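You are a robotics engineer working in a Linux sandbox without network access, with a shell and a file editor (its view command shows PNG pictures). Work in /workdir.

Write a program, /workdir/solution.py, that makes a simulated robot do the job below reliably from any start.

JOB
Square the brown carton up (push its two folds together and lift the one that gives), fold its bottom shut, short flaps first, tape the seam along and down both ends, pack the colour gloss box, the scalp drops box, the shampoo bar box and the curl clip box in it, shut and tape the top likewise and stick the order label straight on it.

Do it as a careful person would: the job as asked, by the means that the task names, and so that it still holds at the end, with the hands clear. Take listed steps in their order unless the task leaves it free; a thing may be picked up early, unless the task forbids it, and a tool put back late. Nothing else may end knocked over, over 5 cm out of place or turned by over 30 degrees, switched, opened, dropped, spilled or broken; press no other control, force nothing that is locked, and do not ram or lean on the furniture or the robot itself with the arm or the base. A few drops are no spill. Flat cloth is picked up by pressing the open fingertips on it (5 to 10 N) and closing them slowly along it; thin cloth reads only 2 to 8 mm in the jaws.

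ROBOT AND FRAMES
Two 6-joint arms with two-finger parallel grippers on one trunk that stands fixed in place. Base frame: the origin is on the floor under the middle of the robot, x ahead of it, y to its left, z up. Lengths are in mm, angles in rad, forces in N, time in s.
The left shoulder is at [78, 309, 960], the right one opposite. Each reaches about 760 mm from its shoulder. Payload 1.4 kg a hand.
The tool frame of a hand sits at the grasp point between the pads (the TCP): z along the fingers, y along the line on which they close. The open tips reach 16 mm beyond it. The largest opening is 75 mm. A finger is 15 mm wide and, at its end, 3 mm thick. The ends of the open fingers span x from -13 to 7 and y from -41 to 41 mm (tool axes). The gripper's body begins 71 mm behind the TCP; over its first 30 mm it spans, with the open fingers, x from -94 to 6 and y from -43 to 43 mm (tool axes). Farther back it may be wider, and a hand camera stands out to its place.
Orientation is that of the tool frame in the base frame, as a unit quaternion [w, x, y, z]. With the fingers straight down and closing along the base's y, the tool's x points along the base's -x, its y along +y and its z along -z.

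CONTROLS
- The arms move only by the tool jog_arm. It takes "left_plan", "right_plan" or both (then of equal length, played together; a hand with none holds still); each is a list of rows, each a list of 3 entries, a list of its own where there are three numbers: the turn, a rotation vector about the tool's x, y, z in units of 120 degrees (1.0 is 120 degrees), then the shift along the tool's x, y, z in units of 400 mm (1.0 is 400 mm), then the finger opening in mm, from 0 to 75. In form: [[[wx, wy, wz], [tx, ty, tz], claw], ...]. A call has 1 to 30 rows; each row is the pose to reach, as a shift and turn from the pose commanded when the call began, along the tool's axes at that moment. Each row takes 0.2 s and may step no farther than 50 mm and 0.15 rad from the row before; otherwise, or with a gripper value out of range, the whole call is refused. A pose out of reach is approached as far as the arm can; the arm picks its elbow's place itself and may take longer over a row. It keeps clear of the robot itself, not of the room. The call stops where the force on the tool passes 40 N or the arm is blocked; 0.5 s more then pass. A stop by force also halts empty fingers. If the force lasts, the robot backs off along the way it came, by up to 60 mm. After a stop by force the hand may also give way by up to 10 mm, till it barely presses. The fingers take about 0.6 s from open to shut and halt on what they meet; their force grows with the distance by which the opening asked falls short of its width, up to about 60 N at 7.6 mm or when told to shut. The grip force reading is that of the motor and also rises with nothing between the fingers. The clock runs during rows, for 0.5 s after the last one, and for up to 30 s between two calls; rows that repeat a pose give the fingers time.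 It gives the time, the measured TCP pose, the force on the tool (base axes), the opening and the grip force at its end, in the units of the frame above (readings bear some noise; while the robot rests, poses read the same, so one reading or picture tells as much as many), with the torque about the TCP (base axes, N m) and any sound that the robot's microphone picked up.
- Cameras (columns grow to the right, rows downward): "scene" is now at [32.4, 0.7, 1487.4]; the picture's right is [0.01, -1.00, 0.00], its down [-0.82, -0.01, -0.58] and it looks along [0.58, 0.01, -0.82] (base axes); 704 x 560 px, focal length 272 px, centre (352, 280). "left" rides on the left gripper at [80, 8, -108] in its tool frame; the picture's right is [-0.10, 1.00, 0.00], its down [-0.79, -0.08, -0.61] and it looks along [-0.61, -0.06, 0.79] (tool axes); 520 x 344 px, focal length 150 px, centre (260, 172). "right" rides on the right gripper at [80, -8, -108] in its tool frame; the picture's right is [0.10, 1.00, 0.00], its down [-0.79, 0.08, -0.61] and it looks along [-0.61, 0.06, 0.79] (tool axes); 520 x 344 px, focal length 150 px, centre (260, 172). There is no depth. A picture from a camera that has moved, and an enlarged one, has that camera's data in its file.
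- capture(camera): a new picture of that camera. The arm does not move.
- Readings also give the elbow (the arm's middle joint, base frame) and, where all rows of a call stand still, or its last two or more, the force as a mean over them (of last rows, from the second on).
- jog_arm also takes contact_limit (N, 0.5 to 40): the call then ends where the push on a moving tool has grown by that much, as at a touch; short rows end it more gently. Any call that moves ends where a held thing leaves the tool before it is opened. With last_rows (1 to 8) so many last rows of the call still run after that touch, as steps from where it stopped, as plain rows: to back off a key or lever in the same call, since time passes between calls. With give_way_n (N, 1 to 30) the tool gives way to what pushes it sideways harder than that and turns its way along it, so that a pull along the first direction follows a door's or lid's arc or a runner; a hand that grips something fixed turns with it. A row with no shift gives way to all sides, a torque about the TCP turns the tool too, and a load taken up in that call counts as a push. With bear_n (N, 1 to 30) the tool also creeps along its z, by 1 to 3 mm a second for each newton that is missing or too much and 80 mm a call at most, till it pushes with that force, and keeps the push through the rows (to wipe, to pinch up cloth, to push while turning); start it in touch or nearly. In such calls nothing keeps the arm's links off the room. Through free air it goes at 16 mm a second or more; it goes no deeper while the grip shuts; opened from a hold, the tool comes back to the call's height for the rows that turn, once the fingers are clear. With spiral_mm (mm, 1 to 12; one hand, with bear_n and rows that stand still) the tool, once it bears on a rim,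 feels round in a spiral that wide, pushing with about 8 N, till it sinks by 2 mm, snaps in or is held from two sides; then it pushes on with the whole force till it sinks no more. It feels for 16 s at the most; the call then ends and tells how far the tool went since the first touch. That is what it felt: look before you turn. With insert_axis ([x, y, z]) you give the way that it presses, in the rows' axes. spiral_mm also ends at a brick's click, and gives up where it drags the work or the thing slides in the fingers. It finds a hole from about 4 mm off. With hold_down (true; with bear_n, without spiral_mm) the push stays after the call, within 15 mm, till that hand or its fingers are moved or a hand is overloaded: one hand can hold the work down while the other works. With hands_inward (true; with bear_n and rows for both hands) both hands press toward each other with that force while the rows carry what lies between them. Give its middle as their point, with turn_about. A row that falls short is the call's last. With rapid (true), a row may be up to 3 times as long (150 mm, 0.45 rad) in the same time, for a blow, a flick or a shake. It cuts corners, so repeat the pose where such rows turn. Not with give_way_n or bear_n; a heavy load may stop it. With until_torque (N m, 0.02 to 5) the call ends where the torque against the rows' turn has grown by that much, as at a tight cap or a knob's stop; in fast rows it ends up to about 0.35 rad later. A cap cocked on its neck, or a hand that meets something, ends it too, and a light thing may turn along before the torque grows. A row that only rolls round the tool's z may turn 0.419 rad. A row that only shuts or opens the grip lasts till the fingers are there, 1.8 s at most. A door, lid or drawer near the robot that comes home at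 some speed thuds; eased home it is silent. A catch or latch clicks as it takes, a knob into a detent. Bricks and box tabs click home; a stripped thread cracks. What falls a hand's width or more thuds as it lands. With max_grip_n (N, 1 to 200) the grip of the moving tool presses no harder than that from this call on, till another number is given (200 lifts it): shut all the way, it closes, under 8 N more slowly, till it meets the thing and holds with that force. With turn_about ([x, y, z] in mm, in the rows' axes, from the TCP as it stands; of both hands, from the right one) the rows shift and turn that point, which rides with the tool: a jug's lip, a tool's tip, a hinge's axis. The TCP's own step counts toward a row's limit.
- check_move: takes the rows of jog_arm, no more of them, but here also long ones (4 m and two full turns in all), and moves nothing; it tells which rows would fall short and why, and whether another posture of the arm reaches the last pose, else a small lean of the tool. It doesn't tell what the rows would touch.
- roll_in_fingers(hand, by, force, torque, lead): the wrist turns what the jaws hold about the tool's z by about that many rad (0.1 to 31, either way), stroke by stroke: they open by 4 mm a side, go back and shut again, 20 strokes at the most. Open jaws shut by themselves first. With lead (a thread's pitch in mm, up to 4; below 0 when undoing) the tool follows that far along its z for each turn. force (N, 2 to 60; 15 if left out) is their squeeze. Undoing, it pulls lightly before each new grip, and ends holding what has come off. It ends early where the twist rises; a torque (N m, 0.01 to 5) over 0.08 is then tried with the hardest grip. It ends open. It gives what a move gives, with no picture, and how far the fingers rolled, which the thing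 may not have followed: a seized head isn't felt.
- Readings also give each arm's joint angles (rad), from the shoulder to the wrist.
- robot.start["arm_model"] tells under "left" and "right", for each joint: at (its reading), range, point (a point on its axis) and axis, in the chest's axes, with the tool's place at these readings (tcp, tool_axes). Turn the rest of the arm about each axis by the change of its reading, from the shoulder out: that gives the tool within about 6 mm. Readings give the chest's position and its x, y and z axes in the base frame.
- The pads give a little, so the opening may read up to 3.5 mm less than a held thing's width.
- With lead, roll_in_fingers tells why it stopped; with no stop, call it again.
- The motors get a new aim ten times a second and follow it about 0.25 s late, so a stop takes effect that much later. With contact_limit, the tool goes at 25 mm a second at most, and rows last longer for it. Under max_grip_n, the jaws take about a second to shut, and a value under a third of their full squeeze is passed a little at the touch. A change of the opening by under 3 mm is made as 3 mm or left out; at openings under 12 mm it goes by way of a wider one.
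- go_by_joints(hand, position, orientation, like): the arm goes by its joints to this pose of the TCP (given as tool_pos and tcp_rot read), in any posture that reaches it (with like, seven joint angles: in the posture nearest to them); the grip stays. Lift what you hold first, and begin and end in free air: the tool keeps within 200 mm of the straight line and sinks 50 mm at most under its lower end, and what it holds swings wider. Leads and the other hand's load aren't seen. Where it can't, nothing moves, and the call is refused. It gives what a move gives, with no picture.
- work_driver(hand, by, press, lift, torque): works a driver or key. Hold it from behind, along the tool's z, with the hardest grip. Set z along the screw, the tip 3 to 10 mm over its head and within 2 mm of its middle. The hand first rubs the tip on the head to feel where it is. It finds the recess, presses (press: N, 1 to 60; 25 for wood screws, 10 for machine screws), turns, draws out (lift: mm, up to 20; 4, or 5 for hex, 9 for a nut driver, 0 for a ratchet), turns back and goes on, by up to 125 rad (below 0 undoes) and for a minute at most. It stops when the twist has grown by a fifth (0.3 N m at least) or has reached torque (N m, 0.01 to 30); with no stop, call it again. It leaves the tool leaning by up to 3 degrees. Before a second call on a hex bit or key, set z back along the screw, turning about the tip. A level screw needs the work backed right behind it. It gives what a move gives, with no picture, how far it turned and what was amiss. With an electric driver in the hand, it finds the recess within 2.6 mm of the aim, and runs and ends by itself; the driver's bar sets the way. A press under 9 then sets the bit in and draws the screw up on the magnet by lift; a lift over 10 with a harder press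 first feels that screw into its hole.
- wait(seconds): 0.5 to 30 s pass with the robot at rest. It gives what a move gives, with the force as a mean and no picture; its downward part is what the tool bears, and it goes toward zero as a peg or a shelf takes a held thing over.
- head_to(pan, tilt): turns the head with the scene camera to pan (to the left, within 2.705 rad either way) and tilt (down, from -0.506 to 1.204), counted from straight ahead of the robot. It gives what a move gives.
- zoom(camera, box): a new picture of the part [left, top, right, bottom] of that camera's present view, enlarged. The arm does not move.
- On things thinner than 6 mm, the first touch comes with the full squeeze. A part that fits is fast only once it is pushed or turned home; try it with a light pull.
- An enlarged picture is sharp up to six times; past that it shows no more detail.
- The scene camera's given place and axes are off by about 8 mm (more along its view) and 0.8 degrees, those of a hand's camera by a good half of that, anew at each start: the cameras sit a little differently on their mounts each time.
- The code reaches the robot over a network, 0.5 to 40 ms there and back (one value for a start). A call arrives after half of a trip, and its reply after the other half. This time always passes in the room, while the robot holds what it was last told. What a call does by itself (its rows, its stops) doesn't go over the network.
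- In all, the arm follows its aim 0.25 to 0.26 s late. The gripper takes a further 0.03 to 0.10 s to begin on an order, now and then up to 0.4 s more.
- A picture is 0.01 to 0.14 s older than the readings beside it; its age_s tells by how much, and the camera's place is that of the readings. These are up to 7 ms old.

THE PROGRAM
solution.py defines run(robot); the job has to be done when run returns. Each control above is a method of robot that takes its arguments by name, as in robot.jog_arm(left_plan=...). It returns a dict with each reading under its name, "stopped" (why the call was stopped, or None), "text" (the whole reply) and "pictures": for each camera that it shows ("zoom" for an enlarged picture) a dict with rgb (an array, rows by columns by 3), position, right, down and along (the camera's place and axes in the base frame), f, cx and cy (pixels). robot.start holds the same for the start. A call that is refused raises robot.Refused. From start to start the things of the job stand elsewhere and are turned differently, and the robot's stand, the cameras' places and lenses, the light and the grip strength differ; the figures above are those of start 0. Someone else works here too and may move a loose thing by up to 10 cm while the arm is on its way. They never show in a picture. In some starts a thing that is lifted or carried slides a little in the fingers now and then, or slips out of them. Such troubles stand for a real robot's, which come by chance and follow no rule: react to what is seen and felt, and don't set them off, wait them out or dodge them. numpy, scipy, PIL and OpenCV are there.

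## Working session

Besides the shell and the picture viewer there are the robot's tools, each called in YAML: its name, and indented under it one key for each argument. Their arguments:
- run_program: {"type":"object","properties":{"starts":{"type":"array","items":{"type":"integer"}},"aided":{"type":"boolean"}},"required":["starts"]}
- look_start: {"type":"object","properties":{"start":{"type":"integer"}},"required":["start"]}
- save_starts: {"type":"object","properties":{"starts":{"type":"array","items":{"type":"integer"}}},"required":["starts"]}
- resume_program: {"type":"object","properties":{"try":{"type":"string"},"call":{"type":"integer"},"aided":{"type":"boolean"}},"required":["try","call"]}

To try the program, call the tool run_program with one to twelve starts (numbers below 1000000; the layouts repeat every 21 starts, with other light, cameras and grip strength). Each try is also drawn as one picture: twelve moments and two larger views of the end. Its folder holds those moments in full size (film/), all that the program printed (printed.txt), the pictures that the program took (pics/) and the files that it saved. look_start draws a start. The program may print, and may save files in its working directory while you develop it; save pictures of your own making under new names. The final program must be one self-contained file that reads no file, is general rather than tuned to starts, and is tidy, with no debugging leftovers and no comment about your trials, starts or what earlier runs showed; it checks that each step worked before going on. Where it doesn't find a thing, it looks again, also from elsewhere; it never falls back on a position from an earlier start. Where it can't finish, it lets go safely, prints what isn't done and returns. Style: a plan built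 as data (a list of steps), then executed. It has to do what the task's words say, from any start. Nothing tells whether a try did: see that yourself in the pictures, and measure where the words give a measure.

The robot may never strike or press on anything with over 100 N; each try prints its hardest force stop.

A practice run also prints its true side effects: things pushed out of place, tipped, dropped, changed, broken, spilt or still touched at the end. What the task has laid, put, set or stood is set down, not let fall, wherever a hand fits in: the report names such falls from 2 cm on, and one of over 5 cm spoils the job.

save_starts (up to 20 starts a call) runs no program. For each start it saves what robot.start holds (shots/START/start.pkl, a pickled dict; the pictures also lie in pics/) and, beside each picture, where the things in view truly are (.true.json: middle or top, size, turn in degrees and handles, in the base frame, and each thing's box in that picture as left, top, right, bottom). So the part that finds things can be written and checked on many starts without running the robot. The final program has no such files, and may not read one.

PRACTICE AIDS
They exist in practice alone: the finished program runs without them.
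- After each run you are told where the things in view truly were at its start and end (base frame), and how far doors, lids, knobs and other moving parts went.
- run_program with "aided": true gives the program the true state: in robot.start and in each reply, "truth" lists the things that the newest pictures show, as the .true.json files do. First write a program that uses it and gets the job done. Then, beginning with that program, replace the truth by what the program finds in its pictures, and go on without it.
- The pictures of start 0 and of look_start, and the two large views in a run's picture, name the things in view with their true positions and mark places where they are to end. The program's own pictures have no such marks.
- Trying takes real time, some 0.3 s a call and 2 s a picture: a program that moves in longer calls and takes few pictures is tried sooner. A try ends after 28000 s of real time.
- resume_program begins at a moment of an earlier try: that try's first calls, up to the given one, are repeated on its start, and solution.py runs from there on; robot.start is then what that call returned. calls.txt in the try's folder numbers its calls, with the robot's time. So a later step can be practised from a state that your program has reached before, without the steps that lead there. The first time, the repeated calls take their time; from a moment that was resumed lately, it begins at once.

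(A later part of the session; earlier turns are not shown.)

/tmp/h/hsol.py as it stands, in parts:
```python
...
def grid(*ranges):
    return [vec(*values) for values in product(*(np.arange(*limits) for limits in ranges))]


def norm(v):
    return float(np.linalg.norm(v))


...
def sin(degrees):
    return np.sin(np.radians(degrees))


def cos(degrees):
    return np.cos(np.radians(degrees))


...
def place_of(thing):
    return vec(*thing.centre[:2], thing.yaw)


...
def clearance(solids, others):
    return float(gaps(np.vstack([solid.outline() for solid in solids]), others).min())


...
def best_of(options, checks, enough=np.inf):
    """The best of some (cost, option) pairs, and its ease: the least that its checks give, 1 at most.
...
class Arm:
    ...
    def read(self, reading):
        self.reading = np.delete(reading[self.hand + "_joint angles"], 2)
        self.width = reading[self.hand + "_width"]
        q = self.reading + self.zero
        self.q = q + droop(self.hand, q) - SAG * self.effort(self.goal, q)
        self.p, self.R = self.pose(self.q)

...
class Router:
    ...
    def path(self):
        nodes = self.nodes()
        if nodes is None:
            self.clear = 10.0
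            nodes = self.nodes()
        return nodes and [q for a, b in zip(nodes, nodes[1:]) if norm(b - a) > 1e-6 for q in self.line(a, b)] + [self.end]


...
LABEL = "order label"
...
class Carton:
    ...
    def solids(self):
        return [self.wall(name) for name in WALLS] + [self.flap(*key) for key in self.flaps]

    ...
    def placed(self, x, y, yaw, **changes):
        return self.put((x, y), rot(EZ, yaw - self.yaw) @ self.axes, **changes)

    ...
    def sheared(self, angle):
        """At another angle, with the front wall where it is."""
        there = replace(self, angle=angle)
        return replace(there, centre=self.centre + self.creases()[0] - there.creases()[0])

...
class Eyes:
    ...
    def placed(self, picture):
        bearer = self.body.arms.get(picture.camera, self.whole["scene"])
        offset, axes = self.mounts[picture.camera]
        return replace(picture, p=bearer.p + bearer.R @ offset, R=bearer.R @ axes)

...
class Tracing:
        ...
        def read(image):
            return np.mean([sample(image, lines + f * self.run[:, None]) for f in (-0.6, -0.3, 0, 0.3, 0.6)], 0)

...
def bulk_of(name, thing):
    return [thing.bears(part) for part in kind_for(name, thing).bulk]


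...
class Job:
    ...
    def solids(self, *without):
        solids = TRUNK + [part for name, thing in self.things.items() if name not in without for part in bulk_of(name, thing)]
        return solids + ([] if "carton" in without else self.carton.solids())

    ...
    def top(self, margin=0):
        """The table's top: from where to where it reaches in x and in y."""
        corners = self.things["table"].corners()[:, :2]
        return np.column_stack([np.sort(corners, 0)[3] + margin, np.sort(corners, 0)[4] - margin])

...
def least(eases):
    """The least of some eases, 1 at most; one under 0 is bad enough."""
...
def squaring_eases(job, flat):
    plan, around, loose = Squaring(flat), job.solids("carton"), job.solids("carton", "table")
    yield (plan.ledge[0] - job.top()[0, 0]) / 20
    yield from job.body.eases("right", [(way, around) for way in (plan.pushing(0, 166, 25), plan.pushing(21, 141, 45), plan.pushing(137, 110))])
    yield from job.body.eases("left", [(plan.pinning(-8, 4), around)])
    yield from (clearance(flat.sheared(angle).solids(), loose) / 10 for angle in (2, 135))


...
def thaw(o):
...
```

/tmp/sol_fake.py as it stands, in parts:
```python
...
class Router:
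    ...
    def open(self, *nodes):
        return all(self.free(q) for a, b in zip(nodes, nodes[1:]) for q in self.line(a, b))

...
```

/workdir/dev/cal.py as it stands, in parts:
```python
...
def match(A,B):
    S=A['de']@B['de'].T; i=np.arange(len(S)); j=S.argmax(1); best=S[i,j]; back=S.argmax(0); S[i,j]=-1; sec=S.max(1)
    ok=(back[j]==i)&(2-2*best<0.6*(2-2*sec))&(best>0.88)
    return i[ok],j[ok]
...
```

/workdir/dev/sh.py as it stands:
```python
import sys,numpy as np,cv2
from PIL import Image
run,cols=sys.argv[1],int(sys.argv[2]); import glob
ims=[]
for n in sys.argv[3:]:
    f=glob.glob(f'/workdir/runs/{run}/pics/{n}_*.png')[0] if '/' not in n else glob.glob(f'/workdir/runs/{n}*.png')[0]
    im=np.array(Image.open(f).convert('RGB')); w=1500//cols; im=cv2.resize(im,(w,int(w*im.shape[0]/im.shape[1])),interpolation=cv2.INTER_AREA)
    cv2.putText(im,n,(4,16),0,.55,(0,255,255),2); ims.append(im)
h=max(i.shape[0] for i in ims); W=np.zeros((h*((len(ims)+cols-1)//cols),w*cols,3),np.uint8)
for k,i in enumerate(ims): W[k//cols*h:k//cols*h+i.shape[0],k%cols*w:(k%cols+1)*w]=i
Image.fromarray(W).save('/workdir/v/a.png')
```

```bash
cd /workdir; python3 - <<'E'
import json
for l in open('runs/114_start107/truth.jsonl'):
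    r=json.loads(l)
    if 95<r['n']<330: print(r['n'],r['args'].get('camera'),[(t['name'][:5],t['centre'],t.get('tilt')) for t in r['truth'] or [] if 'label' in t['name']])
E
awk '/== room done/{p=1} /== square done/{p=0} p' runs/114_start107/out.txt | grep -v confirm | cut -c1-140 | head -90; ls runs/114_start107/pics | grep png | awk -F_ '$1>170 && $1<340' | tr '\n' ' '
```

```text
96 right [('order', [617.0, 116.0, 815.0], 0)]
99 scene [('order', [617.0, 116.0, 815.0], 0)]
100 scene [('order', [617.0, 116.0, 815.0], 0)]
101 scene [('order', [617.0, 116.0, 815.0], 0)]
102 scene [('order', [617.0, 116.0, 815.0], 0)]
103 scene [('order', [617.0, 116.0, 815.0], 0)]
110 left [('order', [617.0, 116.0, 815.0], 0), ('label', [643.0, 118.0, 777.0], 0)]
123 left [('order', [617.0, 116.0, 815.0], 0), ('label', [643.0, 118.0, 777.0], 0)]
133 scene [('order', [617.0, 116.0, 815.0], 0), ('label', [643.0, 118.0, 777.0], 0)]
138 left [('order', [617.0, 116.0, 815.0], 0), ('label', [643.0, 118.0, 777.0], 0)]
149 left [('order', [617.0, 116.0, 815.0], 0), ('label', [643.0, 118.0, 777.0], 0)]
161 scene [('order', [617.0, 116.0, 815.0], 0)]
162 scene [('order', [617.0, 116.0, 815.0], 0)]
163 scene [('order', [617.0, 116.0, 815.0], 0)]
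175 scene [('order', [617.0, 116.0, 815.0], 0), ('label', [643.0, 118.0, 777.0], 0)]
204 scene [('order', [617.0, 116.0, 815.0], 0)]
207 scene [('order', [617.0, 116.0, 815.0], 0)]
208 scene [('order', [617.0, 116.0, 815.0], 0)]
220 scene [('order', [617.0, 116.0, 815.0], 0), ('label', [643.0, 118.0, 777.0], 0)]
233 scene [('order', [617.0, 116.0, 815.0], 0), ('label', [643.0, 118.0, 777.0], 0)]
244 scene [('order', [617.0, 116.0, 815.0], 0), ('label', [643.0, 118.0, 777.0], 0)]
257 scene [('order', [617.0, 116.0, 815.0], 0), ('label', [643.0, 118.0, 777.0], 0)]
281 scene [('order', [617.0, 116.0, 815.0], 0)]
287 scene [('order', [654.0, 213.0, 786.0], 45)]
288 scene [('order', [654.0, 213.0, 786.0], 45)]
301 scene [('order', [654.0, 213.0, 786.0], 45)]
302 scene [('order', [654.0, 213.0, 786.0], 45)]
308 scene [('order', [654.0, 213.0, 786.0], 45)]
329 scene [('order', [654.0, 213.0, 786.0], 45)]
== room done #161 t=292.1 cpu=10.7
  seen #162 [ 415.5 -164.3  745. ] psi=72.0 ang=1.2  s=[0.51, 0.52, 0.52, 0.52, 0.21, 0.19, 0.28, 0.29] moved=[1.  0.5] 0.2
  TRUE  #162 [ 417.2 -162.1  745.2] psi=71.5 ang=1.2  up=[-0.  -0.1] n=2
  seen #163 [ 415.5 -164.3  745. ] psi=71.9 ang=1.2  s=[0.52, 0.52] moved=[ 0. -0.] -0.0
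  TRUE  #163 [ 417.2 -162.1  745.2] psi=71.5 ang=1.2  up=[-0.  -0.1] n=2
lay [ 415.5 -164.3   71.9] -> [ 465.5 -104.3   95. ] 0.73
aim 1.0 [('l', 1.0, [0.0, 0.0, -1.0], [-0.87, -0.5, 0.0]), ('r', 1.0, [0.0, 0.0, -1.0], [-1.0, 0.0, 0.0])]
  press #171 t=323.9 l tip=[426.2 -47.3 749.5] e=[1.1 1.3 1.5] re=[-0.3  0.1  0.4] w=0.0
  press #171 t=323.9 r tip=[ 354.  -266.2  750.2] e=[ 0.4 -0.3  2.2] re=[-0.  -0.3 -0. ] w=0.0
  slid #172 t=329.1 l tip=[432.   12.  751.1] e=[ 2.7 -4.7  3. ] re=[-0.6 -1.1  0.2] w=0.0
  slid #172 t=329.1 r tip=[ 452.4 -217.2  748.7] e=[-4.5 -0.4  0.6] re=[-0.   0.7  0.2] w=0.0
  seen #175 [ 461.9 -108.8  745. ] psi=94.4 ang=1.2  s=[0.54, 0.54] moved=[-3.6 -4.5] -0.6
  TRUE  #175 [ 464.1 -105.8  746.5] psi=94.4 ang=2.0  up=[0.  0.1] n=10
  table #180 t=344.2 l tip=[322.8 -45.8 744.1] e=[-2.   3.2  4.2] re=[ 0.7  0.5 -0.2] w=0.0
  press #198 t=365.6 l tip=[340.4 -47.  747. ] e=[-0.5  0.9  0. ] re=[ 0.2  0.1 -0.4] w=0.0
  touch #202 t=372.8 r tip=[ 476.7 -291.2  737.1] e=[ 1.  -6.   3.1] re=[ 0.5 -0.1 -0.7] w=0.0
  lift #203 t=377.6 r tip=[ 472.3 -259.1  798.2] e=[-2.2 15.3  7.1] re=[2.6 1.4 0. ] w=0.0
  opens [(1, 0.46), (5, 0.34), (1, 0.48), (-9, 0.2)]
  TRUE  #204 [469.5 -88.  746.5] psi=92.0 ang=2.0  up=[-0.   0.1] n=10
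MISS 3.0 6.0
  seen #207 [467.7 -90.8 744.7] psi=92.1 ang=1.0  s=[0.5, 0.5, 0.5, 0.51, 0.21, 0.21, 0.27, 0.27] moved=[ 5.8 18. ] -2.3
  TRUE  #207 [469.5 -88.  746.5] psi=92.0 ang=2.0  up=[-0.   0.1] n=10
  seen #208 [467.4 -90.7 744.7] psi=92.1 ang=1.0  s=[0.5, 0.5] moved=[-0.3  0.1] -0.0
  TRUE  #208 [469.5 -88.  746.5] psi=92.0 ang=2.0  up=[-0.   0.1] n=10
lay [467.4 -90.7  92.1] -> [ 467.4 -110.7   95. ] 0.62
aim 1.0 [('l', 1.0, [0.0, 0.0, -1.0], [-1.0, 0.0, 0.0]), ('r', 1.0, [0.0, 0.0, -1.0], [-1.0, 0.0, 0.0])]
  press #216 t=417.6 l tip=[432.9  24.9 748.9] e=[-2.7  1.4  1.2] re=[ 0.4  0.6 -0.2] w=0.0
  press #216 t=417.6 r tip=[ 444.4 -206.2  748.1] e=[0.3 0.3 0.3] re=[0.1 0.1 0. ] w=0.0
  slid #217 t=419.6 l tip=[430.3  -3.8 749.8] e=[2.7 4.  2.1] re=[ 0.6 -0.5  0.1] w=0.0
  slid #217 t=419.6 r tip=[ 454.3 -233.8  748.7] e=[1.5 3.2 1. ] re=[ 0.3 -0.3 -0.3] w=0.0
  seen #220 [ 471.3 -117.6  744.7] psi=94.8 ang=1.0  s=[0.54, 0.54] moved=[ 3.8 -6.9] -0.2
  TRUE  #220 [ 473.  -114.6  746.5] psi=94.7 ang=2.0  up=[-0.   0.1] n=10
lay [ 471.3 -117.6   94.8] -> [ 461.3 -107.6   95. ] 0.58
aim 1.0 [('l', 1.0, [0.0, 0.0, -1.0], [-1.0, 0.0, 0.0]), ('r', 1.0, [0.0, 0.0, -1.0], [-1.0, 0.0, 0.0])]
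  press #227 t=444.6 l tip=[432.3  -3.2 749.5] e=[-1.8  1.8  1.8] re=[0.3 0.6 0.1] w=0.0
  press #227 t=444.6 r tip=[ 454.9 -233.9  749. ] e=[1.4 0.4 1.3] re=[ 0.1 -0.3  0. ] w=0.0
  slid #228 t=446.5 l tip=[418.8  12.5 751.3] e=[2.1 0.7 3.6] re=[ 0.5 -0.5  0.1] w=0.0
  slid #228 t=446.5 r tip=[ 440.3 -218.5  750.3] e=[ 3.2 -1.3  2.6] re=[-0.  -0.6  0.3] w=0.0
  seen #233 [ 455.6 -102.8  744.7] psi=94.5 ang=1.0  s=[0.54, 0.55] moved=[-5.6  4.8] -0.5
  TRUE  #233 [457.4 -99.4 746.5] psi=94.3 ang=2.0  up=[-0.   0.1] n=10
lay [ 455.6 -102.8   94.5] -> [ 465.6 -102.8   95. ] 0.73
aim 1.0 [('l', 1.0, [0.0, 0.0, -1.0], [-1.0, 0.0, 0.0]), ('r', 1.0, [0.0, 0.0, -1.0], [-1.0, 0.0, 0.0])]
  press #240 t=478.4 l tip=[417.3  10.9 749.7] e=[-1.8  1.   1.9] re=[0.1 0.2 0.1] w=0.0
  press #240 t=478.4 r tip=[ 436.8 -218.4  748.6] e=[-0.5  1.1  0.9] re=[-0.  -0.1 -0. ] w=0.0
  slid #241 t=480.3 l tip=[434.9  11.8 749.4] e=[-0.8  2.5  1.7] re=[0.1 0.5 0.2] w=0.0
  slid #241 t=480.3 r tip=[ 457.2 -220.7  748.8] e=[-0.1 -1.   1.1] re=[-0.1  0.2  0.1] w=0.0
  seen #244 [ 474.  -102.1  744.7] psi=95.4 ang=1.0  s=[0.55, 0.54] moved=[8.4 0.8] 0.4
  TRUE  #244 [476.1 -98.9 746.5] psi=95.3 ang=2.0  up=[0.  0.1] n=10
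lay [ 474.  -102.1   95.4] -> [ 464.  -102.1   95. ] 0.68
aim 1.0 [('l', 1.0, [0.0, 0.0, -1.0], [-1.0, 0.0, 0.0]), ('r', 1.0, [0.0, 0.0, -1.0], [-1.0, 0.0, 0.0])]
  press #251 t=504.8 l tip=[435.7   9.5 749.1] e=[-0.1 -0.6  1.4] re=[-0.   0.1  0. ] w=0.0
  press #251 t=504.8 r tip=[ 458.3 -219.1  748.1] e=[ 0.8 -0.2  0.3] re=[ 0.1 -0.2 -0.1] w=0.0
  slid #252 t=506.8 l tip=[425.7   9.9 750.9] e=[ 6.4 -0.5  3.2] re=[-0.4 -1.4  0.4] w=0.0
  slid #252 t=506.8 r tip=[ 445.9 -216.5  750.1] e=[7.8 2.  2.3] re=[ 0.6 -1.6 -0.4] w=0.0
  seen #257 [ 462.4 -101.6  744.7] psi=94.7 ang=1.0  s=[0.54, 0.54] moved=[-1.6  0.4] -0.3
  TRUE  #257 [464.6 -98.6 746.5] psi=94.8 ang=2.0  up=[0.  0.1] n=10
  ??  #263 l e=[-2.   4.7 -3.4] p=[313.6 -33.9 763.8] q=[1.12, 0.63, 2.11, -0.16, 2.01, -0.37] dq=[-0.1 -0.1 -0.8  0.3 -0.3 -0.2] cmd=[-0.5 
  table #264 t=528.9 l tip=[322.1 -40.  743.9] e=[-2.8  2.7  4.1] re=[ 0.5  0.9 -0.3] w=0.0
  press #275 t=542.2 l tip=[342.4 -41.4 748.6] e=[ 1.4 -0.   1.7] re=[-0.3  0.2  0.2] w=0.0
  touch #279 t=549.4 r tip=[ 478.4 -284.7  736.6] e=[ 1.4 -6.8  2.5] re=[ 0.6 -0.3 -0.8] w=0.0
  lift #280 t=554.2 r tip=[ 484.6 -269.8  792.4] e=[ 8.1 -1.9  2.1] re=[-1.  -2.2  0.1] w=0.0
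  opens [(21, 0.39), (21, 0.46), (-6, 0.22), (6, 0.24)]
  TRUE  #281 [470.5 -88.3 777.3] psi=94.0 ang=22.0  up=[-2.9 -0.2] n=10
  over #283 t=564.6 r tip=[464.7 -60.6 818.6] e=[ 5.8 -4.2  3.6] re=[-0.2 -0.8 -0.5] w=0.0
  seen #287 [464.7 -22.2 818.5] psi=93.4 ang=89.5  s=[0.57, 0.57, 0.13, 0.29, 0.27, 0.51, 0.54, 0.57] moved=[8.2 7.3] -1.3
  TRUE  #287 [467.  -18.3 818.6] psi=93.6 ang=89.7  up=[ 0.1 -0. ] n=11
178_left.png 191_zoom.png 192_zoom.png 193_zoom.png 206_zoom.png 238_zoom.png 241_zoom.png 242_zoom.png 255_zoom.png 269_zoom.png 281_zoom.png 295_zoom.png 321_zoom.png 327_zoom.png 328_zoom.png 
```

```bash
cd /workdir; sed -n 1,235p src/70_carton.py
```

```text
# ---------------------------------------------------------------- squaring and turning the carton

WORK_YAW = 105.0
# The right fingertip's way: its angle and radius about the lower layer's right crease, the hand's tilt, its push and its height.
ARC = [(0, 142, 25, 2, -6), (6, 141, 25, 3), (13, 141, 32, 3), (21, 141, 45, 3),
       (30, 135, None, 3), (42, 125, None, 3), (60, 120, None, 1), (80, 120, None, 1), (100, 120, None, 1)]


class Squaring:
    """The hands' places for squaring a flat carton: the left one pins the ledge by which the lower layer's flap
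    stands out, and so holds the left fold, while the right one pushes the right fold toward it and lifts it."""

    def __init__(self, flat):
        self.along = along = unit(level(flat.along))
        self.away = away = np.cross(along, EZ)
        left_fold, self.hinge = (level(crease) + TABLE * EZ for crease in flat.creases()[:2])
        self.ledge = left_fold - 115 * along - (HEIGHT / 2 + FLAP) * away
        self.pin = frame(0.75 * away - 0.4 * along - EZ, y=away)
        self.slant = frame(0.3 * away + 0.7 * along - 0.7 * EZ, x=-away)

    def pinning(self, depth, height, force=ZERO):
        return tip_at(self.ledge + depth * self.away + height * EZ, self.pin, force=force)

    def pushing(self, angle, radius, tilt=None, push=0.0, height=0.0):
        R = self.slant if tilt is None else frame(sin(tilt) * self.along - cos(tilt) * EZ, x=-self.away)
        point = self.hinge + radius * (sin(angle) * EZ - cos(angle) * self.along) + height * EZ
        return tip_at(point, R, force=push * (self.along + EZ / 3))


def squaring_eases(job, flat):
    plan, around, loose = Squaring(flat), job.solids("carton"), job.solids("carton", "table")
    yield (plan.ledge[0] - job.top()[0, 0]) / 20
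    yield from job.body.eases("right", [(way, around) for way in (plan.pushing(0, 166, 25), plan.pushing(21, 141, 45), plan.pushing(137, 110))])
    yield from job.body.eases("left", [(plan.pinning(-8, 4), around)])
    yield from (clearance(flat.sheared(angle).solids(), loose) / 10 for angle in (2, 135))


def lay_ready(job):
    """Slide the flat carton to where it can be squared and bent past square without touching anything."""
    for _ in range(4):
        start = measure(job)
        if least(squaring_eases(job, start)) > 0.55:
            return
        options = [(norm(shift[:2]) / 400 + abs(yaw - start.yaw) / 200, start.placed(*start.centre[:2] + shift, yaw))
                   for shift in grid((-60, 121, 10), (-90, 121, 10)) for yaw in range(75, 111, 5)]
        goal, ease = best_of(options, lambda flat: squaring_eases(job, flat))
        log('lay', place_of(start), '->', place_of(goal), round(ease, 2))
        if ease < least(squaring_eases(job, start)) + 0.15:
            break
        course = [start.placed(*place_of(start) + f * (place_of(goal) - place_of(start))) for f in np.linspace(0, 1, 5)]
        drag(job, "carton", {hand: [there.shell.at(115 * side, 3, -25) for there in course] for hand, side in SIDE.items()}, 6)
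        job.carton = goal
    feasible((None, least(squaring_eases(job, measure(job)))), "square the carton")


def pin_ledge(job, plan, height):
    """Feel for the table, go at this height above it up to the upper layer's edge and press down; gives how high the fingertip then rests."""
    body = job.body
    for _ in range(3):
        body.move(plan.pinning(-8, 15), step=8, exact=2)
        body.move(plan.pinning(-8, 0, -2 * EZ), step=2, hold=2, tag='table')
        if norm(level(body.left.p - body.left.goal.p)) < 7:
            break
    table = body.left.tip[2] - TABLE
    for depth in (-8, -3, 1, 5, 8):
        body.move(plan.pinning(depth, table + height), exact=3)
    body.move(plan.pinning(8, table + 3, 2 * plan.away - 12 * EZ), hold=2, tag='press')
    return body.left.tip[2] - TABLE - table


def opens(job, flat):
    """Whether the carton that was so flat has begun to open; it may instead have stayed as it was, or been tilted as a whole."""
    picture = clear_picture(job, flat.solids(), 600, ())
    shapes = [(flat.sheared(angle), rot(flat.along, -tilt)) for angle, tilt in ((22, 0), (20, 3), (2, 0), (2, 20))]
    fits = [fit_carton(job, shape.put(shape.centre, R @ shape.axes), picture, (), 6) for shape, R in shapes]
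    log('  opens', [(round(carton.angle), round(score, 2)) for carton, score in fits]); see(job, snap=False)
    return max(fits, key=lambda pair: pair[1])[0].angle > 12


def lift_fold(job, plan, first):
    """Push the right fold toward the pinned one and lift it, from this point of its arc on; whether it gives."""
    body = job.body
    if first == 0:
        body.move(right=plan.pushing(0, 166, 25, height=15), step=8, exact=1)
        body.move(right=plan.pushing(0, 166, 25, height=-6), step=3, hold=2)
    body.move(right=plan.pushing(*ARC[first]), step=4, hold=2, tag='touch')
    if first == 0 and (body.right.goal.p - body.right.p) @ plan.along < 3:
        return False
    if first < 3:
        body.move(right=[plan.pushing(*point) for point in ARC[first + 1:4]], step=3, turn=2, hold=1, tag='lift')
        if not opens(job, job.carton):
            body.move(right=[plan.pushing(*point) for point in ARC[2:0:-1]], step=6)
            return False
    body.move(right=[plan.pushing(*point) for point in ARC[max(first, 4):]], step=8, turn=3)
    return True


def square_up(job):
    """Open the carton and bend it past square, so that its creases spring back to square. The ledge is narrow, and may take some tries."""
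    body, height = job.body, 6.0
    for _ in range(6):
        if measure(job, *(job.carton.sheared(angle) for angle in (2, 20, 40, 60, 80, 95)), shear=8).angle < 12:
            lay_ready(job)
        start = job.carton
        if start.angle > 80:
            return
        plan = Squaring(start)
        first = max((k for k, point in enumerate(ARC) if point[0] < start.angle - 12), default=0)
        angle, _, tilt = ARC[first][:3]
        ready = plan.pushing(angle, 166 + 14 * (first > 0), tilt, height=35 * (first < 2))
        job.travel(left=plan.pinning(-12, 35), right=ready)
        rest = pin_ledge(job, plan, height)
        if 1.5 < rest < 7.5 and lift_fold(job, plan, first):
            body.move(right=[plan.pushing(120, 112), plan.pushing(137, 110)], step=8, hold=2, tag='over')
            job.carton, ready = start.sheared(88), plan.pushing(60, 150)
            body.wait(7)
            body.move(right=[plan.pushing(angle, 110) for angle in (120, 100, 80, 60)], step=12)
        else:
            log('MISS', round(rest, 1), height)
            height += 0.8 * np.sign(np.clip(rest, 3.5, 7.5) - rest)
        body.move([plan.pinning(8, 18), plan.pinning(-35, 30)], ready, step=10)
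    raise Failed("the carton does not open")


def on_flap(flap, hold, grip, off=0):
    """The jaws on a flap, or drawn so far off it: so far along it, slanted so much in its plane, and with the camera to this side."""
    shift, slant, side = hold
    along, normal, out = flap.axes.T
    return Way(flap.at(shift, 0, 10 + off), frame(sin(slant) * along - cos(slant) * out, y=side * normal), grip, ZERO, ZERO)


def raising(start, xy, yaw, rising):
    """The poses through which the carton is led to this place; a rising one turns up over its far edge on the way.

    While it lies, its upper flap is bent up a little, so that the hand is clear of the robot.
    """
    axis, twist, course = unit(level(start.along)), wrap(yaw - start.yaw, 180), []
    for angle, share, lift in ((0, 0, 0), (15, 0.1, 14), (30, 0.4, 24), (48, 0.7, 30), (64, 0.9, 29), (79, 1, 25), (90, 1, 16), (90, 1, -3)):
        there = start.put(start.centre[:2] + share * (xy - start.centre[:2]), rot(EZ, share * twist) @ rot(axis, rising * angle) @ start.axes)
        there = replace(there, centre=there.centre + lift * EZ)
        course.append(there.folded(["back"], BOTTOM, -15) if abs(there.axes[2, 2]) < 0.1 else there)
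    return course


def sagging(carton, key):
    """The carton as it may hang from this flap, whose crease gives."""
    crease, R = carton.hinge(*key)[0], rot(unit(level(carton.along)), -12)
    return replace(carton, centre=crease + R @ (carton.centre - crease), axes=R @ carton.axes)


def skewed(carton):
    return [carton.put(carton.centre, angle=angle) for angle in (54, 66, 78, 102)]


def slide_out(job, start):
    """Pinch the lying tube low down, where that does not shear it, and slide it to a free place where its flap can be got at."""
    twist = np.clip(wrap(95 - start.yaw, 180), -30, 30)
    leads = [(norm(shift) / 400, shoving(start, job.work_spot + (60, 0) + shift, twist, 0, 0, -55)) for shift in grid((-20, 21, 20), (-80, 1, 20))]
    feasible(best_of(leads, lambda lead: [lead.plan(job)[1]], 0.6), "stand the carton up").run(job)


def lead_by_flap(job, start):
    """Take the open carton by a flap, which leaves it square, and stand it on the flaps of its top at the work spot.

    Where no hold reaches through all of that, it is only slid there as it lies.
    """
    body, key, lying = job.body, ("back", BOTTOM), start.axes[2, 2] > -0.9
    around, loose = job.solids("carton"), job.solids("carton", "table")
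    gripped, options = raising(start, job.work_spot, WORK_YAW, lying)[0].flap(*key), []
    for dx, dy, yaw, rising in product((0, 20, 40), (0, -20, 20, -40, 40), (WORK_YAW, 95), {lying, False}):
        course = raising(start, job.work_spot + (dx + 60 * (lying and not rising), dy), yaw, rising)
        cost = (dx + abs(dy)) / 200 + (WORK_YAW - yaw) / 100 + 0.7 * (lying and not rising)
        room = min(clearance(there.solids(), loose) for there in course[2:] + [sagging(there, key) for there in course[2:-2] if rising]) / 12
        among = [(there.flap(*key), around + [s for s in there.solids() if norm(s.centre - there.flap(*key).centre) > 1]) for there in course]
        options += [(cost + (abs(shift) + abs(slant)) / 500, (hand, (shift, slant, side), course, room, among))
                    for hand, shift, slant, side in product(SIDE, (0, -25, 25, -50, 50), range(-60, 61, 10), (1, -1))]

    def nearing(hold, off):
        return replace(on_flap(start.flap(*key), hold, 50, off), R=on_flap(gripped, hold, 0).R)

    def checks(option):
        hand, hold, _, room, among = option
        yield room
        yield gaps(body.arms[hand].spheres_at(on_flap(among[-1][0], hold, 4))[16:], [among[-1][0]]).min() / 8
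        yield from body.eases(hand, [(on_flap(flap, hold, 4), solids) for flap, solids in among[1:-1]])
        yield from body.eases(hand, [(on_flap(among[-1][0], hold, 50, off), among[-1][1]) for off in (0, 52)])
        yield from body.eases(hand, [(nearing(hold, off), among[0][1]) for off in (0, 52)])

    found = best_of(options, checks)
    if found[1] < BARELY and lying:
        return slide_out(job, start)
    hand, hold, course, _, _ = feasible(found, "stand the carton up")
    log('hold', hand, hold, place_of(course[-1]), round(found[1], 2))
    job.travel(exact=1, **{hand: nearing(hold, 52)})
    body.move(**{hand: nearing(hold, 0)}, step=15, exact=1)
    body.move(**{hand: on_flap(gripped, hold, 0.0)}, hold=9, max_grip_n=25, tag='clamped')
    if not 1 < body.arms[hand].width < 8:
        raise Failed("the flap is not in the fingers")
    body.move(**{hand: [on_flap(there.flap(*key), hold, 0.0) for there in course[1:-1]]}, step=14, turn=5, tag='led')
    body.move(**{hand: on_flap(course[-1].flap(*key), hold, 0.0)}, step=8, turn=4, exact=1, tag='set')
    body.move(**{hand: Way(grip=50.0)}, hold=2, max_grip_n=200)
    body.move(**{hand: on_flap(course[-1].flap(*key), hold, 50, 55)}, step=15)
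    job.carton = course[-1].put(course[-1].centre, flaps=start.flaps)


def stand_up(job):
    before = []
    for _ in range(4):
        start = measure(job, *before, *skewed(job.carton), shear=3)
        if start.axes[2, 2] < -0.9 and norm(start.centre[:2] - job.work_spot) < 65 and abs(wrap(start.yaw - WORK_YAW, 180)) < 20:
            return
        lead_by_flap(job, start)
        before = [start]
    raise Failed("the carton does not stay standing")


def pinch_spots(carton, axis, point):
    """Spots on the two walls across this axis of the carton, in line with this point, for the hand on either side:
    each one's place and the way into its wall, in the carton's axes."""
    side, spots = np.sign(carton.axes[1, axis]), {}
    for hand in SIDE:
        wall = max(map(carton.wall, WALLS), key=lambda wall: -side * SIDE[hand] * wall.axes[:, 1] @ carton.axes[:, axis])
        inward = wall.axes[:, 1]
        spots[hand] = (point - ((point - wall.centre) @ inward + BOARD / 2) * inward - carton.centre) @ carton.axes, inward @ carton.axes
    return spots


@dataclass
class Lead:
    """The carton's way through some poses, led by a fingertip on each of two spots that push so hard and weigh on it so much; it may stray so far."""
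    course: list
    spots: dict
    force: float
    weighs: tuple = (0.0,)
    strays: float = 10.0
```

```bash
cd /workdir; python3 dev/sh.py 114_start107 3 295 321 327; for d in runs/114_start* runs/112_start* runs/108_start*; do echo $(basename $d) $(grep -E "^lay \[|^MISS|MISHAP square" $d/out.txt | awk '{if ($1=="lay") print $NF; else print $1}' | tr '\n' ' '); done
```

```text
114_start100 1.0
114_start101 0.65 0.63
114_start107 0.73 MISS 0.62 0.58 0.73 0.68
114_start113
114_start114 1.0
114_start115 0.96 0.98
114_start116 0.35 0.29 0.35 0.31 MISHAP 0.34 0.28 0.33 0.28 MISHAP 0.34 0.28 0.3 0.29
114_start117 0.52 MISS
114_start118 0.82
114_start119 1.0
112_start100 1.0
112_start101 0.63 0.64
112_start105 1.0
112_start106 0.54
112_start107 0.69
112_start108 MISS MISS
112_start109 0.64 MISS 0.75 0.76 0.82
112_start110 1.0
112_start111 1.0
112_start112 0.49
112_start94 0.93
112_start98 1.0 MISS 1.0
108_start80 0.61 0.62 0.69 0.58
108_start81 0.85
108_start82 1.0
108_start83 1.0
108_start85 0.54
108_start86 0.74 0.5
108_start87 MISS MISS
108_start88 0.52 0.48
108_start89 1.0 MISS 1.0
108_start90 1.0 MISS MISS MISS MISS MISS MISS MISHAP MISS
108_start91 0.49 0.49 MISS MISS 0.49 MISS 0.49 0.49 MISS 0.49 MISS 0.49 MISS MISHAP 0.49
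108_start92
```

View /workdir/v/a.png

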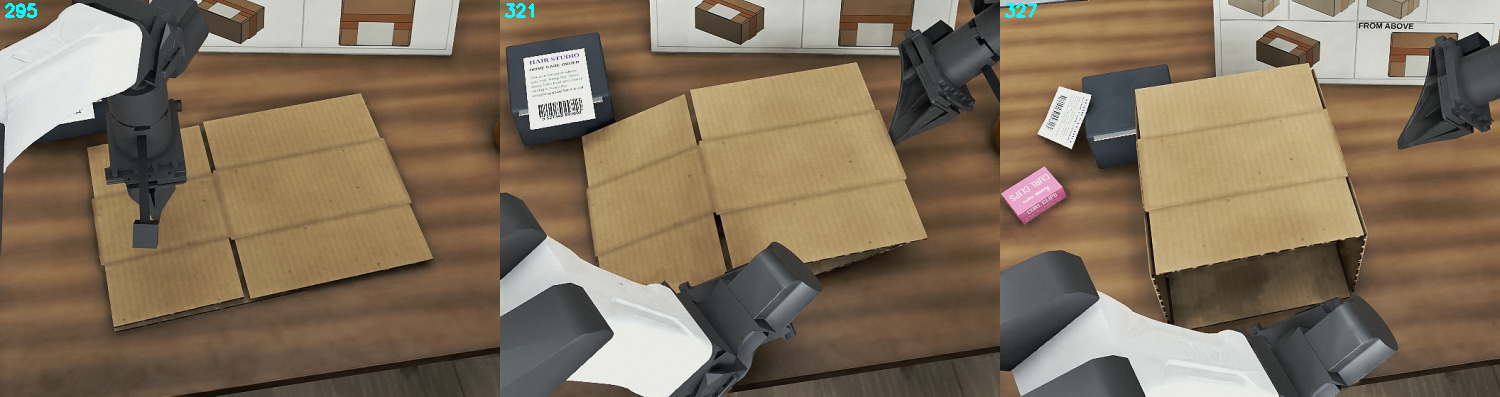

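```bash
cd /workdir; cat > /tmp/h/sq.py <<'E'
import sys,os,pickle,base64; sys.path.insert(0,'/tmp/h'); os.chdir('/tmp/h')
from hsol import *
for K in sys.argv[1:]:
    n,s=open(f'/tmp/fake/{K}/state_room.txt').read().split()
    job=thaw(pickle.loads(base64.b64decode(s))[2]); start=job.carton
    options = [(norm(shift[:2]) / 400 + abs(yaw - start.yaw) / 200, start.placed(*start.centre[:2] + shift, yaw))
                   for shift in grid((-60, 121, 10), (-90, 121, 10)) for yaw in range(75, 111, 5)]
    e0=least(squaring_eases(job,start))
    goal, ease = (start,e0) if e0>0.55 else best_of(options, lambda flat: squaring_eases(job, flat))
    cl={n[:7]:round(min(clearance(goal.sheared(a).solids(), bulk_of(n,job.things[n])) for a in (2,110,135))) for n in (LABEL,'label feeder','leaflet')}
    print(K,place_of(start).round(),'->',place_of(goal).round(),round(ease,2),' '.join(f'{e:.1f}' for e in squaring_eases(job,goal)),cl,job.things[LABEL].centre[:2].round(),round(job.top()[0,0]),flush=True)
E
export OMP_NUM_THREADS=1; (python3 /tmp/h/sq.py 0 1 2 3 4 5 6 7 8 9 10 > /tmp/a1 &  python3 /tmp/h/sq.py 11 12 13 14 15 16 17 18 19 20 > /tmp/a2; wait); cat /tmp/a1 /tmp/a2
python3 - <<'E'
import glob,re,numpy as np
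out=[]
for f in sorted(glob.glob('runs/11[124]_start*/out.txt')+glob.glob('runs/10[03]_start*/out.txt')):
    L=open(f).read().split('\n'); T=[]
    for i,l in enumerate(L):
        m=re.match(r'  TRUE  #\d+ \[ *([-\d.]+) +([-\d.]+) +([-\d.]+) *\] psi=([-\d.]+) ang=([-\d.]+)',l)
        if m: T.append((i,*map(float,m.groups())))
    o=[i for i,l in enumerate(L) if l.startswith('  over')]
    if not o or not T: continue
    a=[t for t in T if t[0]<o[0] and t[5]<5]; b=[t for t in T if t[0]>o[0]]
    if not a or not b: continue
    def corner(t):
        _,x,y,z,psi,ang=t; al=np.array([np.cos(np.radians(psi)),np.sin(np.radians(psi))]); aw=np.array([al[1],-al[0]])
        return np.array([x,y])+al*(110+75*np.cos(np.radians(ang))+75)+aw*124, al, aw
    (p,al,aw),(q,_,_)=corner(a[-1]),corner(b[0]); out.append(((q-p)@aw,(q-p)@al,b[0][4]-a[-1][4]))
print(np.round(sorted(o[0] for o in out))); print(np.round(sorted(o[1] for o in out)))
E
```

```text
0 [ 491. -277.   95.] -> [ 521. -227.   75.] 1.0 1.2 1.8 1.1 3.3 1.2 1.7 4.3 3.8 2.2 4.3 2.2 {'order l': 33, 'label f': 22, 'leaflet': 93} [735.  89.] 395
1 [ 405. -142.  114.] -> [ 425. -112.   75.] 0.51 3.2 3.4 2.5 2.6 1.1 1.7 4.3 2.2 0.6 1.4 0.5 {'order l': 20, 'label f': 5, 'leaflet': 135} [637. 177.] 258
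2 [ 411. -159.   72.] -> [ 421. -159.   75.] 0.43 3.8 3.2 2.6 2.5 0.4 1.2 4.3 2.9 0.4 5.7 0.5 {'order l': 16, 'label f': 5, 'leaflet': 125} [608. 120.] 243
3 [ 469. -257.   77.] -> [ 469. -257.   77.] 0.96 1.1 2.0 1.0 2.7 1.4 1.9 4.3 3.8 2.0 2.9 8.0 {'order l': 98, 'label f': 80, 'leaflet': 147} [668. 136.] 342
4 [ 401. -243.   95.] -> [ 451. -203.   85.] 0.72 4.7 2.2 1.2 2.8 1.0 1.8 4.3 3.8 0.7 1.4 1.4 {'order l': 26, 'label f': 22, 'leaflet': 14} [578. 135.] 239
5 [ 530. -271.   90.] -> [ 480. -271.   75.] 1.0 1.9 2.0 1.0 2.9 1.4 1.8 4.3 3.6 2.1 4.7 1.6 {'order l': 30, 'label f': 16, 'leaflet': 110} [678.  30.] 340
6 [ 478. -317.   85.] -> [ 468. -267.   75.] 1.0 1.3 2.0 1.0 2.9 2.5 2.7 4.3 3.8 2.2 7.9 5.0 {'order l': 68, 'label f': 50, 'leaflet': 181} [701.  75.] 341
7 [ 389. -150.  108.] -> [ 429. -160.   75.] 0.49 3.8 3.0 2.4 2.7 0.6 1.5 4.3 3.1 0.7 5.2 0.5 {'order l': 20, 'label f': 5, 'leaflet': 52} [622. 127.] 251
8 [ 492. -145.   87.] -> [ 492. -145.   87.] 0.86 1.1 1.6 0.9 3.1 2.5 3.3 4.3 3.7 2.1 6.1 2.1 {'order l': 21, 'label f': 41, 'leaflet': 114} [709. 130.] 351
9 [ 527. -219.   90.] -> [ 487. -219.   75.] 1.0 2.2 2.3 1.6 2.9 1.0 1.5 4.3 3.9 2.1 4.6 1.4 {'order l': 25, 'label f': 14, 'leaflet': 97} [676.  80.] 341
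10 [ 442. -366.   80.] -> [ 442. -316.   75.] 0.94 2.4 2.1 0.9 2.6 1.6 2.1 4.3 3.3 1.2 6.1 1.3 {'order l': 13, 'label f': 17, 'leaflet': 137} [599. -16.] 291
11 [ 430. -270.   90.] -> [ 420. -300.   75.] 0.36 4.0 1.9 0.8 2.6 0.4 1.2 4.3 3.6 0.4 1.1 2.5 {'order l': 36, 'label f': 25, 'leaflet': 74} [580.  31.] 238
12 [ 438. -219.   90.] -> [ 418. -219.   75.] 0.34 3.5 2.9 2.0 2.4 0.4 1.2 4.3 3.9 0.3 4.6 1.6 {'order l': 18, 'label f': 16, 'leaflet': 84} [586.  82.] 245
13 [ 405. -309.   98.] -> [ 435. -259.   75.] 0.95 4.4 2.6 1.6 2.7 1.1 1.8 4.3 4.0 0.9 7.9 1.0 {'order l': 17, 'label f': 10, 'leaflet': 100} [591.  40.] 245
14 [ 524. -225.   96.] -> [ 524. -225.   75.] 1.0 4.0 2.2 1.5 3.1 1.1 1.7 4.3 3.7 2.1 1.9 1.9 {'order l': 55, 'label f': 42, 'leaflet': 19} [706. 126.] 343
15 [ 464. -253.   65.] -> [ 464. -253.   65.] 1.0 4.0 2.8 2.1 3.0 1.4 2.3 4.3 3.8 2.1 3.8 2.4 {'order l': 24, 'label f': 31, 'leaflet': 78} [656.  56.] 300
16 [ 450. -264.  117.] -> [ 450. -264.   75.] 1.0 3.0 2.4 1.4 2.9 1.3 1.8 4.3 3.9 1.5 5.5 1.8 {'order l': 31, 'label f': 18, 'leaflet': 86} [664.  37.] 289
17 [ 420. -146.   89.] -> [470. -36. 100.] 0.68 4.6 1.5 0.7 2.9 1.8 2.6 4.3 2.7 0.7 0.9 0.9 {'order l': 11, 'label f': 9, 'leaflet': 54} [617. 175.] 244
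18 [ 459. -228.   92.] -> [ 469. -208.   75.] 0.92 1.0 2.6 1.8 3.1 0.9 1.9 4.3 3.9 2.2 1.5 1.1 {'order l': 14, 'label f': 11, 'leaflet': 171} [703.  63.] 347
19 [ 420. -306.   74.] -> [ 440. -296.   75.] 1.0 4.7 2.2 1.1 2.7 1.4 1.9 4.3 3.6 1.1 4.9 4.7 {'order l': 54, 'label f': 47, 'leaflet': 49} [610.  69.] 244
20 [ 487. -176.   93.] -> [ 467. -176.   75.] 0.98 1.0 2.8 2.2 3.0 1.0 1.9 4.3 3.3 2.1 4.2 1.3 {'order l': 13, 'label f': 14, 'leaflet': 131} [693. 104.] 345
[-3. -3. -1. -1.  1.  2.  2.  2.  2.  3.  4.  5.  5.  6.  6.  6.  7.  7.
  7.  7.  8.  8.  8.  9.  9.  9.  9.  9.  9. 10. 10. 10. 10. 10. 10. 10.
 10. 10. 11. 11. 12. 12. 12. 12. 12. 13. 14. 15. 27.]
[-0.  1.  2.  3.  3.  4.  4.  4.  4.  4.  4.  5.  5.  5.  5.  6.  6.  6.
  6.  6.  6.  6.  6.  6.  6.  7.  7.  7.  7.  7.  7.  8.  8.  8.  8.  8.
  8.  9.  9.  9.  9.  9. 10. 10. 12. 13. 15. 15. 29.]
```

```bash
cd /workdir; python3 - <<'E'
import glob,re,numpy as np
rows=[]
for f in sorted(glob.glob('runs/11[124]_start*/out.txt')+glob.glob('runs/10[038]_start*/out.txt')):
    L=open(f).read().split('\n')
    for i,l in enumerate(L):
        if l.startswith('lay ['):
            v=list(map(float,re.findall(r'-?[\d.]+',l[4:].replace('->',' '))))
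            nxt=[x for x in L[i+1:i+12]]
            if not any('slid' in x for x in nxt[:9]) or not nxt[0].startswith('aim'): continue
            s=[x for x in nxt if x.startswith('  seen')]
            if not s: continue
            m=list(map(float,re.findall(r'-?[\d.]+',s[0].split('moved=')[1])))
            d=np.array(v[3:5])-v[:2]; n=np.linalg.norm(d)
            if n>1: rows.append((n,v[5]-v[2],np.array(m[:2])@d/n,np.cross(d/n,m[:2]),m[2]))
R=np.array(rows)
for lo,hi in((1,12),(12,18),(18,30),(30,55),(55,200)):
    for turn in (0,1):
        r=R[(R[:,0]>=lo)&(R[:,0]<hi)&((abs(R[:,1])>6)==turn)]
        if len(r): print(lo,hi,turn,len(r),'over',r[:,2].mean().round(1),r[:,2].std().round(1),'side',r[:,3].std().round(1),'yaw',(r[:,4]*np.sign(r[:,1])).mean().round(1))
E
awk '/== room done/{p=1} /== square done/{p=0} p' runs/114_start116/out.txt | grep -E "^lay|MISHAP" | cut -c1-100; grep -n "drag_by\|drag(" src/*.py
```

```text
1 12 0 10 over 1.9 3.4 side 1.0 yaw 3.3
1 12 1 2 over -6.8 1.6 side 6.8 yaw 2.6
12 18 0 3 over -4.5 8.4 side 0.7 yaw -0.3
12 18 1 1 over -4.5 0.0 side 0.0 yaw 0.2
18 30 0 11 over -6.4 10.1 side 1.9 yaw -0.9
18 30 1 17 over -15.4 7.6 side 4.1 yaw -4.8
30 55 0 5 over -12.3 7.3 side 2.6 yaw 0.3
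30 55 1 19 over -6.2 5.2 side 5.2 yaw 1.5
55 200 1 15 over -7.2 5.9 side 1.4 yaw 0.2
lay [ 431.4 -268.8   90.1] -> [ 421.4 -298.8   75. ] 0.35
lay [ 426.1 -303.6   67.9] -> [ 416.1 -303.6   75. ] 0.29
lay [ 421.3 -297.9   77.9] -> [ 421.3 -297.9   75. ] 0.35
lay [ 422.8 -303.8   71.4] -> [ 422.8 -293.8   75. ] 0.31
MISHAP square no way to square the carton # 247
lay [ 422.6 -291.4   77.9] -> [ 422.6 -301.4   75. ] 0.34
lay [ 425.  -304.4   69.9] -> [ 425.  -294.4   75. ] 0.28
lay [ 423.3 -292.6   78.7] -> [ 423.3 -302.6   75. ] 0.33
lay [ 425.4 -305.    69.6] -> [ 425.4 -295.    75. ] 0.28
MISHAP square no way to square the carton # 318
lay [ 422.6 -292.9   79.6] -> [ 422.6 -302.9   75. ] 0.34
lay [ 425.3 -305.4   69. ] -> [ 425.3 -295.4   75. ] 0.28
lay [ 423.4 -293.8   79.1] -> [ 423.4 -293.8   75. ] 0.3
lay [ 425.8 -300.2   70.4] -> [ 425.8 -300.2   75. ] 0.29
src/64_carry.py:188:def plan_drag(job, name, courses):
src/64_carry.py:194:def drag(job, name, courses, force):
src/64_carry.py:197:    body, R = job.body, feasible(plan_drag(job, name, courses), f"drag the {name}")
src/64_carry.py:211:def drag_by(job, name, shift):
src/64_carry.py:216:    hand = max(SIDE, key=lambda h: plan_drag(job, name, {h: points})[1] - max(norm(p - shoulder_of(h)) for p in points) / 300)
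src/64_carry.py:217:    drag(job, name, {hand: points}, force)
src/64_carry.py:233:    drag_by(job, name, shift)
src/70_carton.py:51:        drag(job, "carton", {hand: [there.shell.at(115 * side, 3, -25) for there in course] for hand, side in SIDE.items()}, 6)<stdin>:14: DeprecationWarning: Arrays of 2-dimensional vectors are deprecated. Use arrays of 3-dimensional vectors instead. (deprecated in NumPy 2.0)
```

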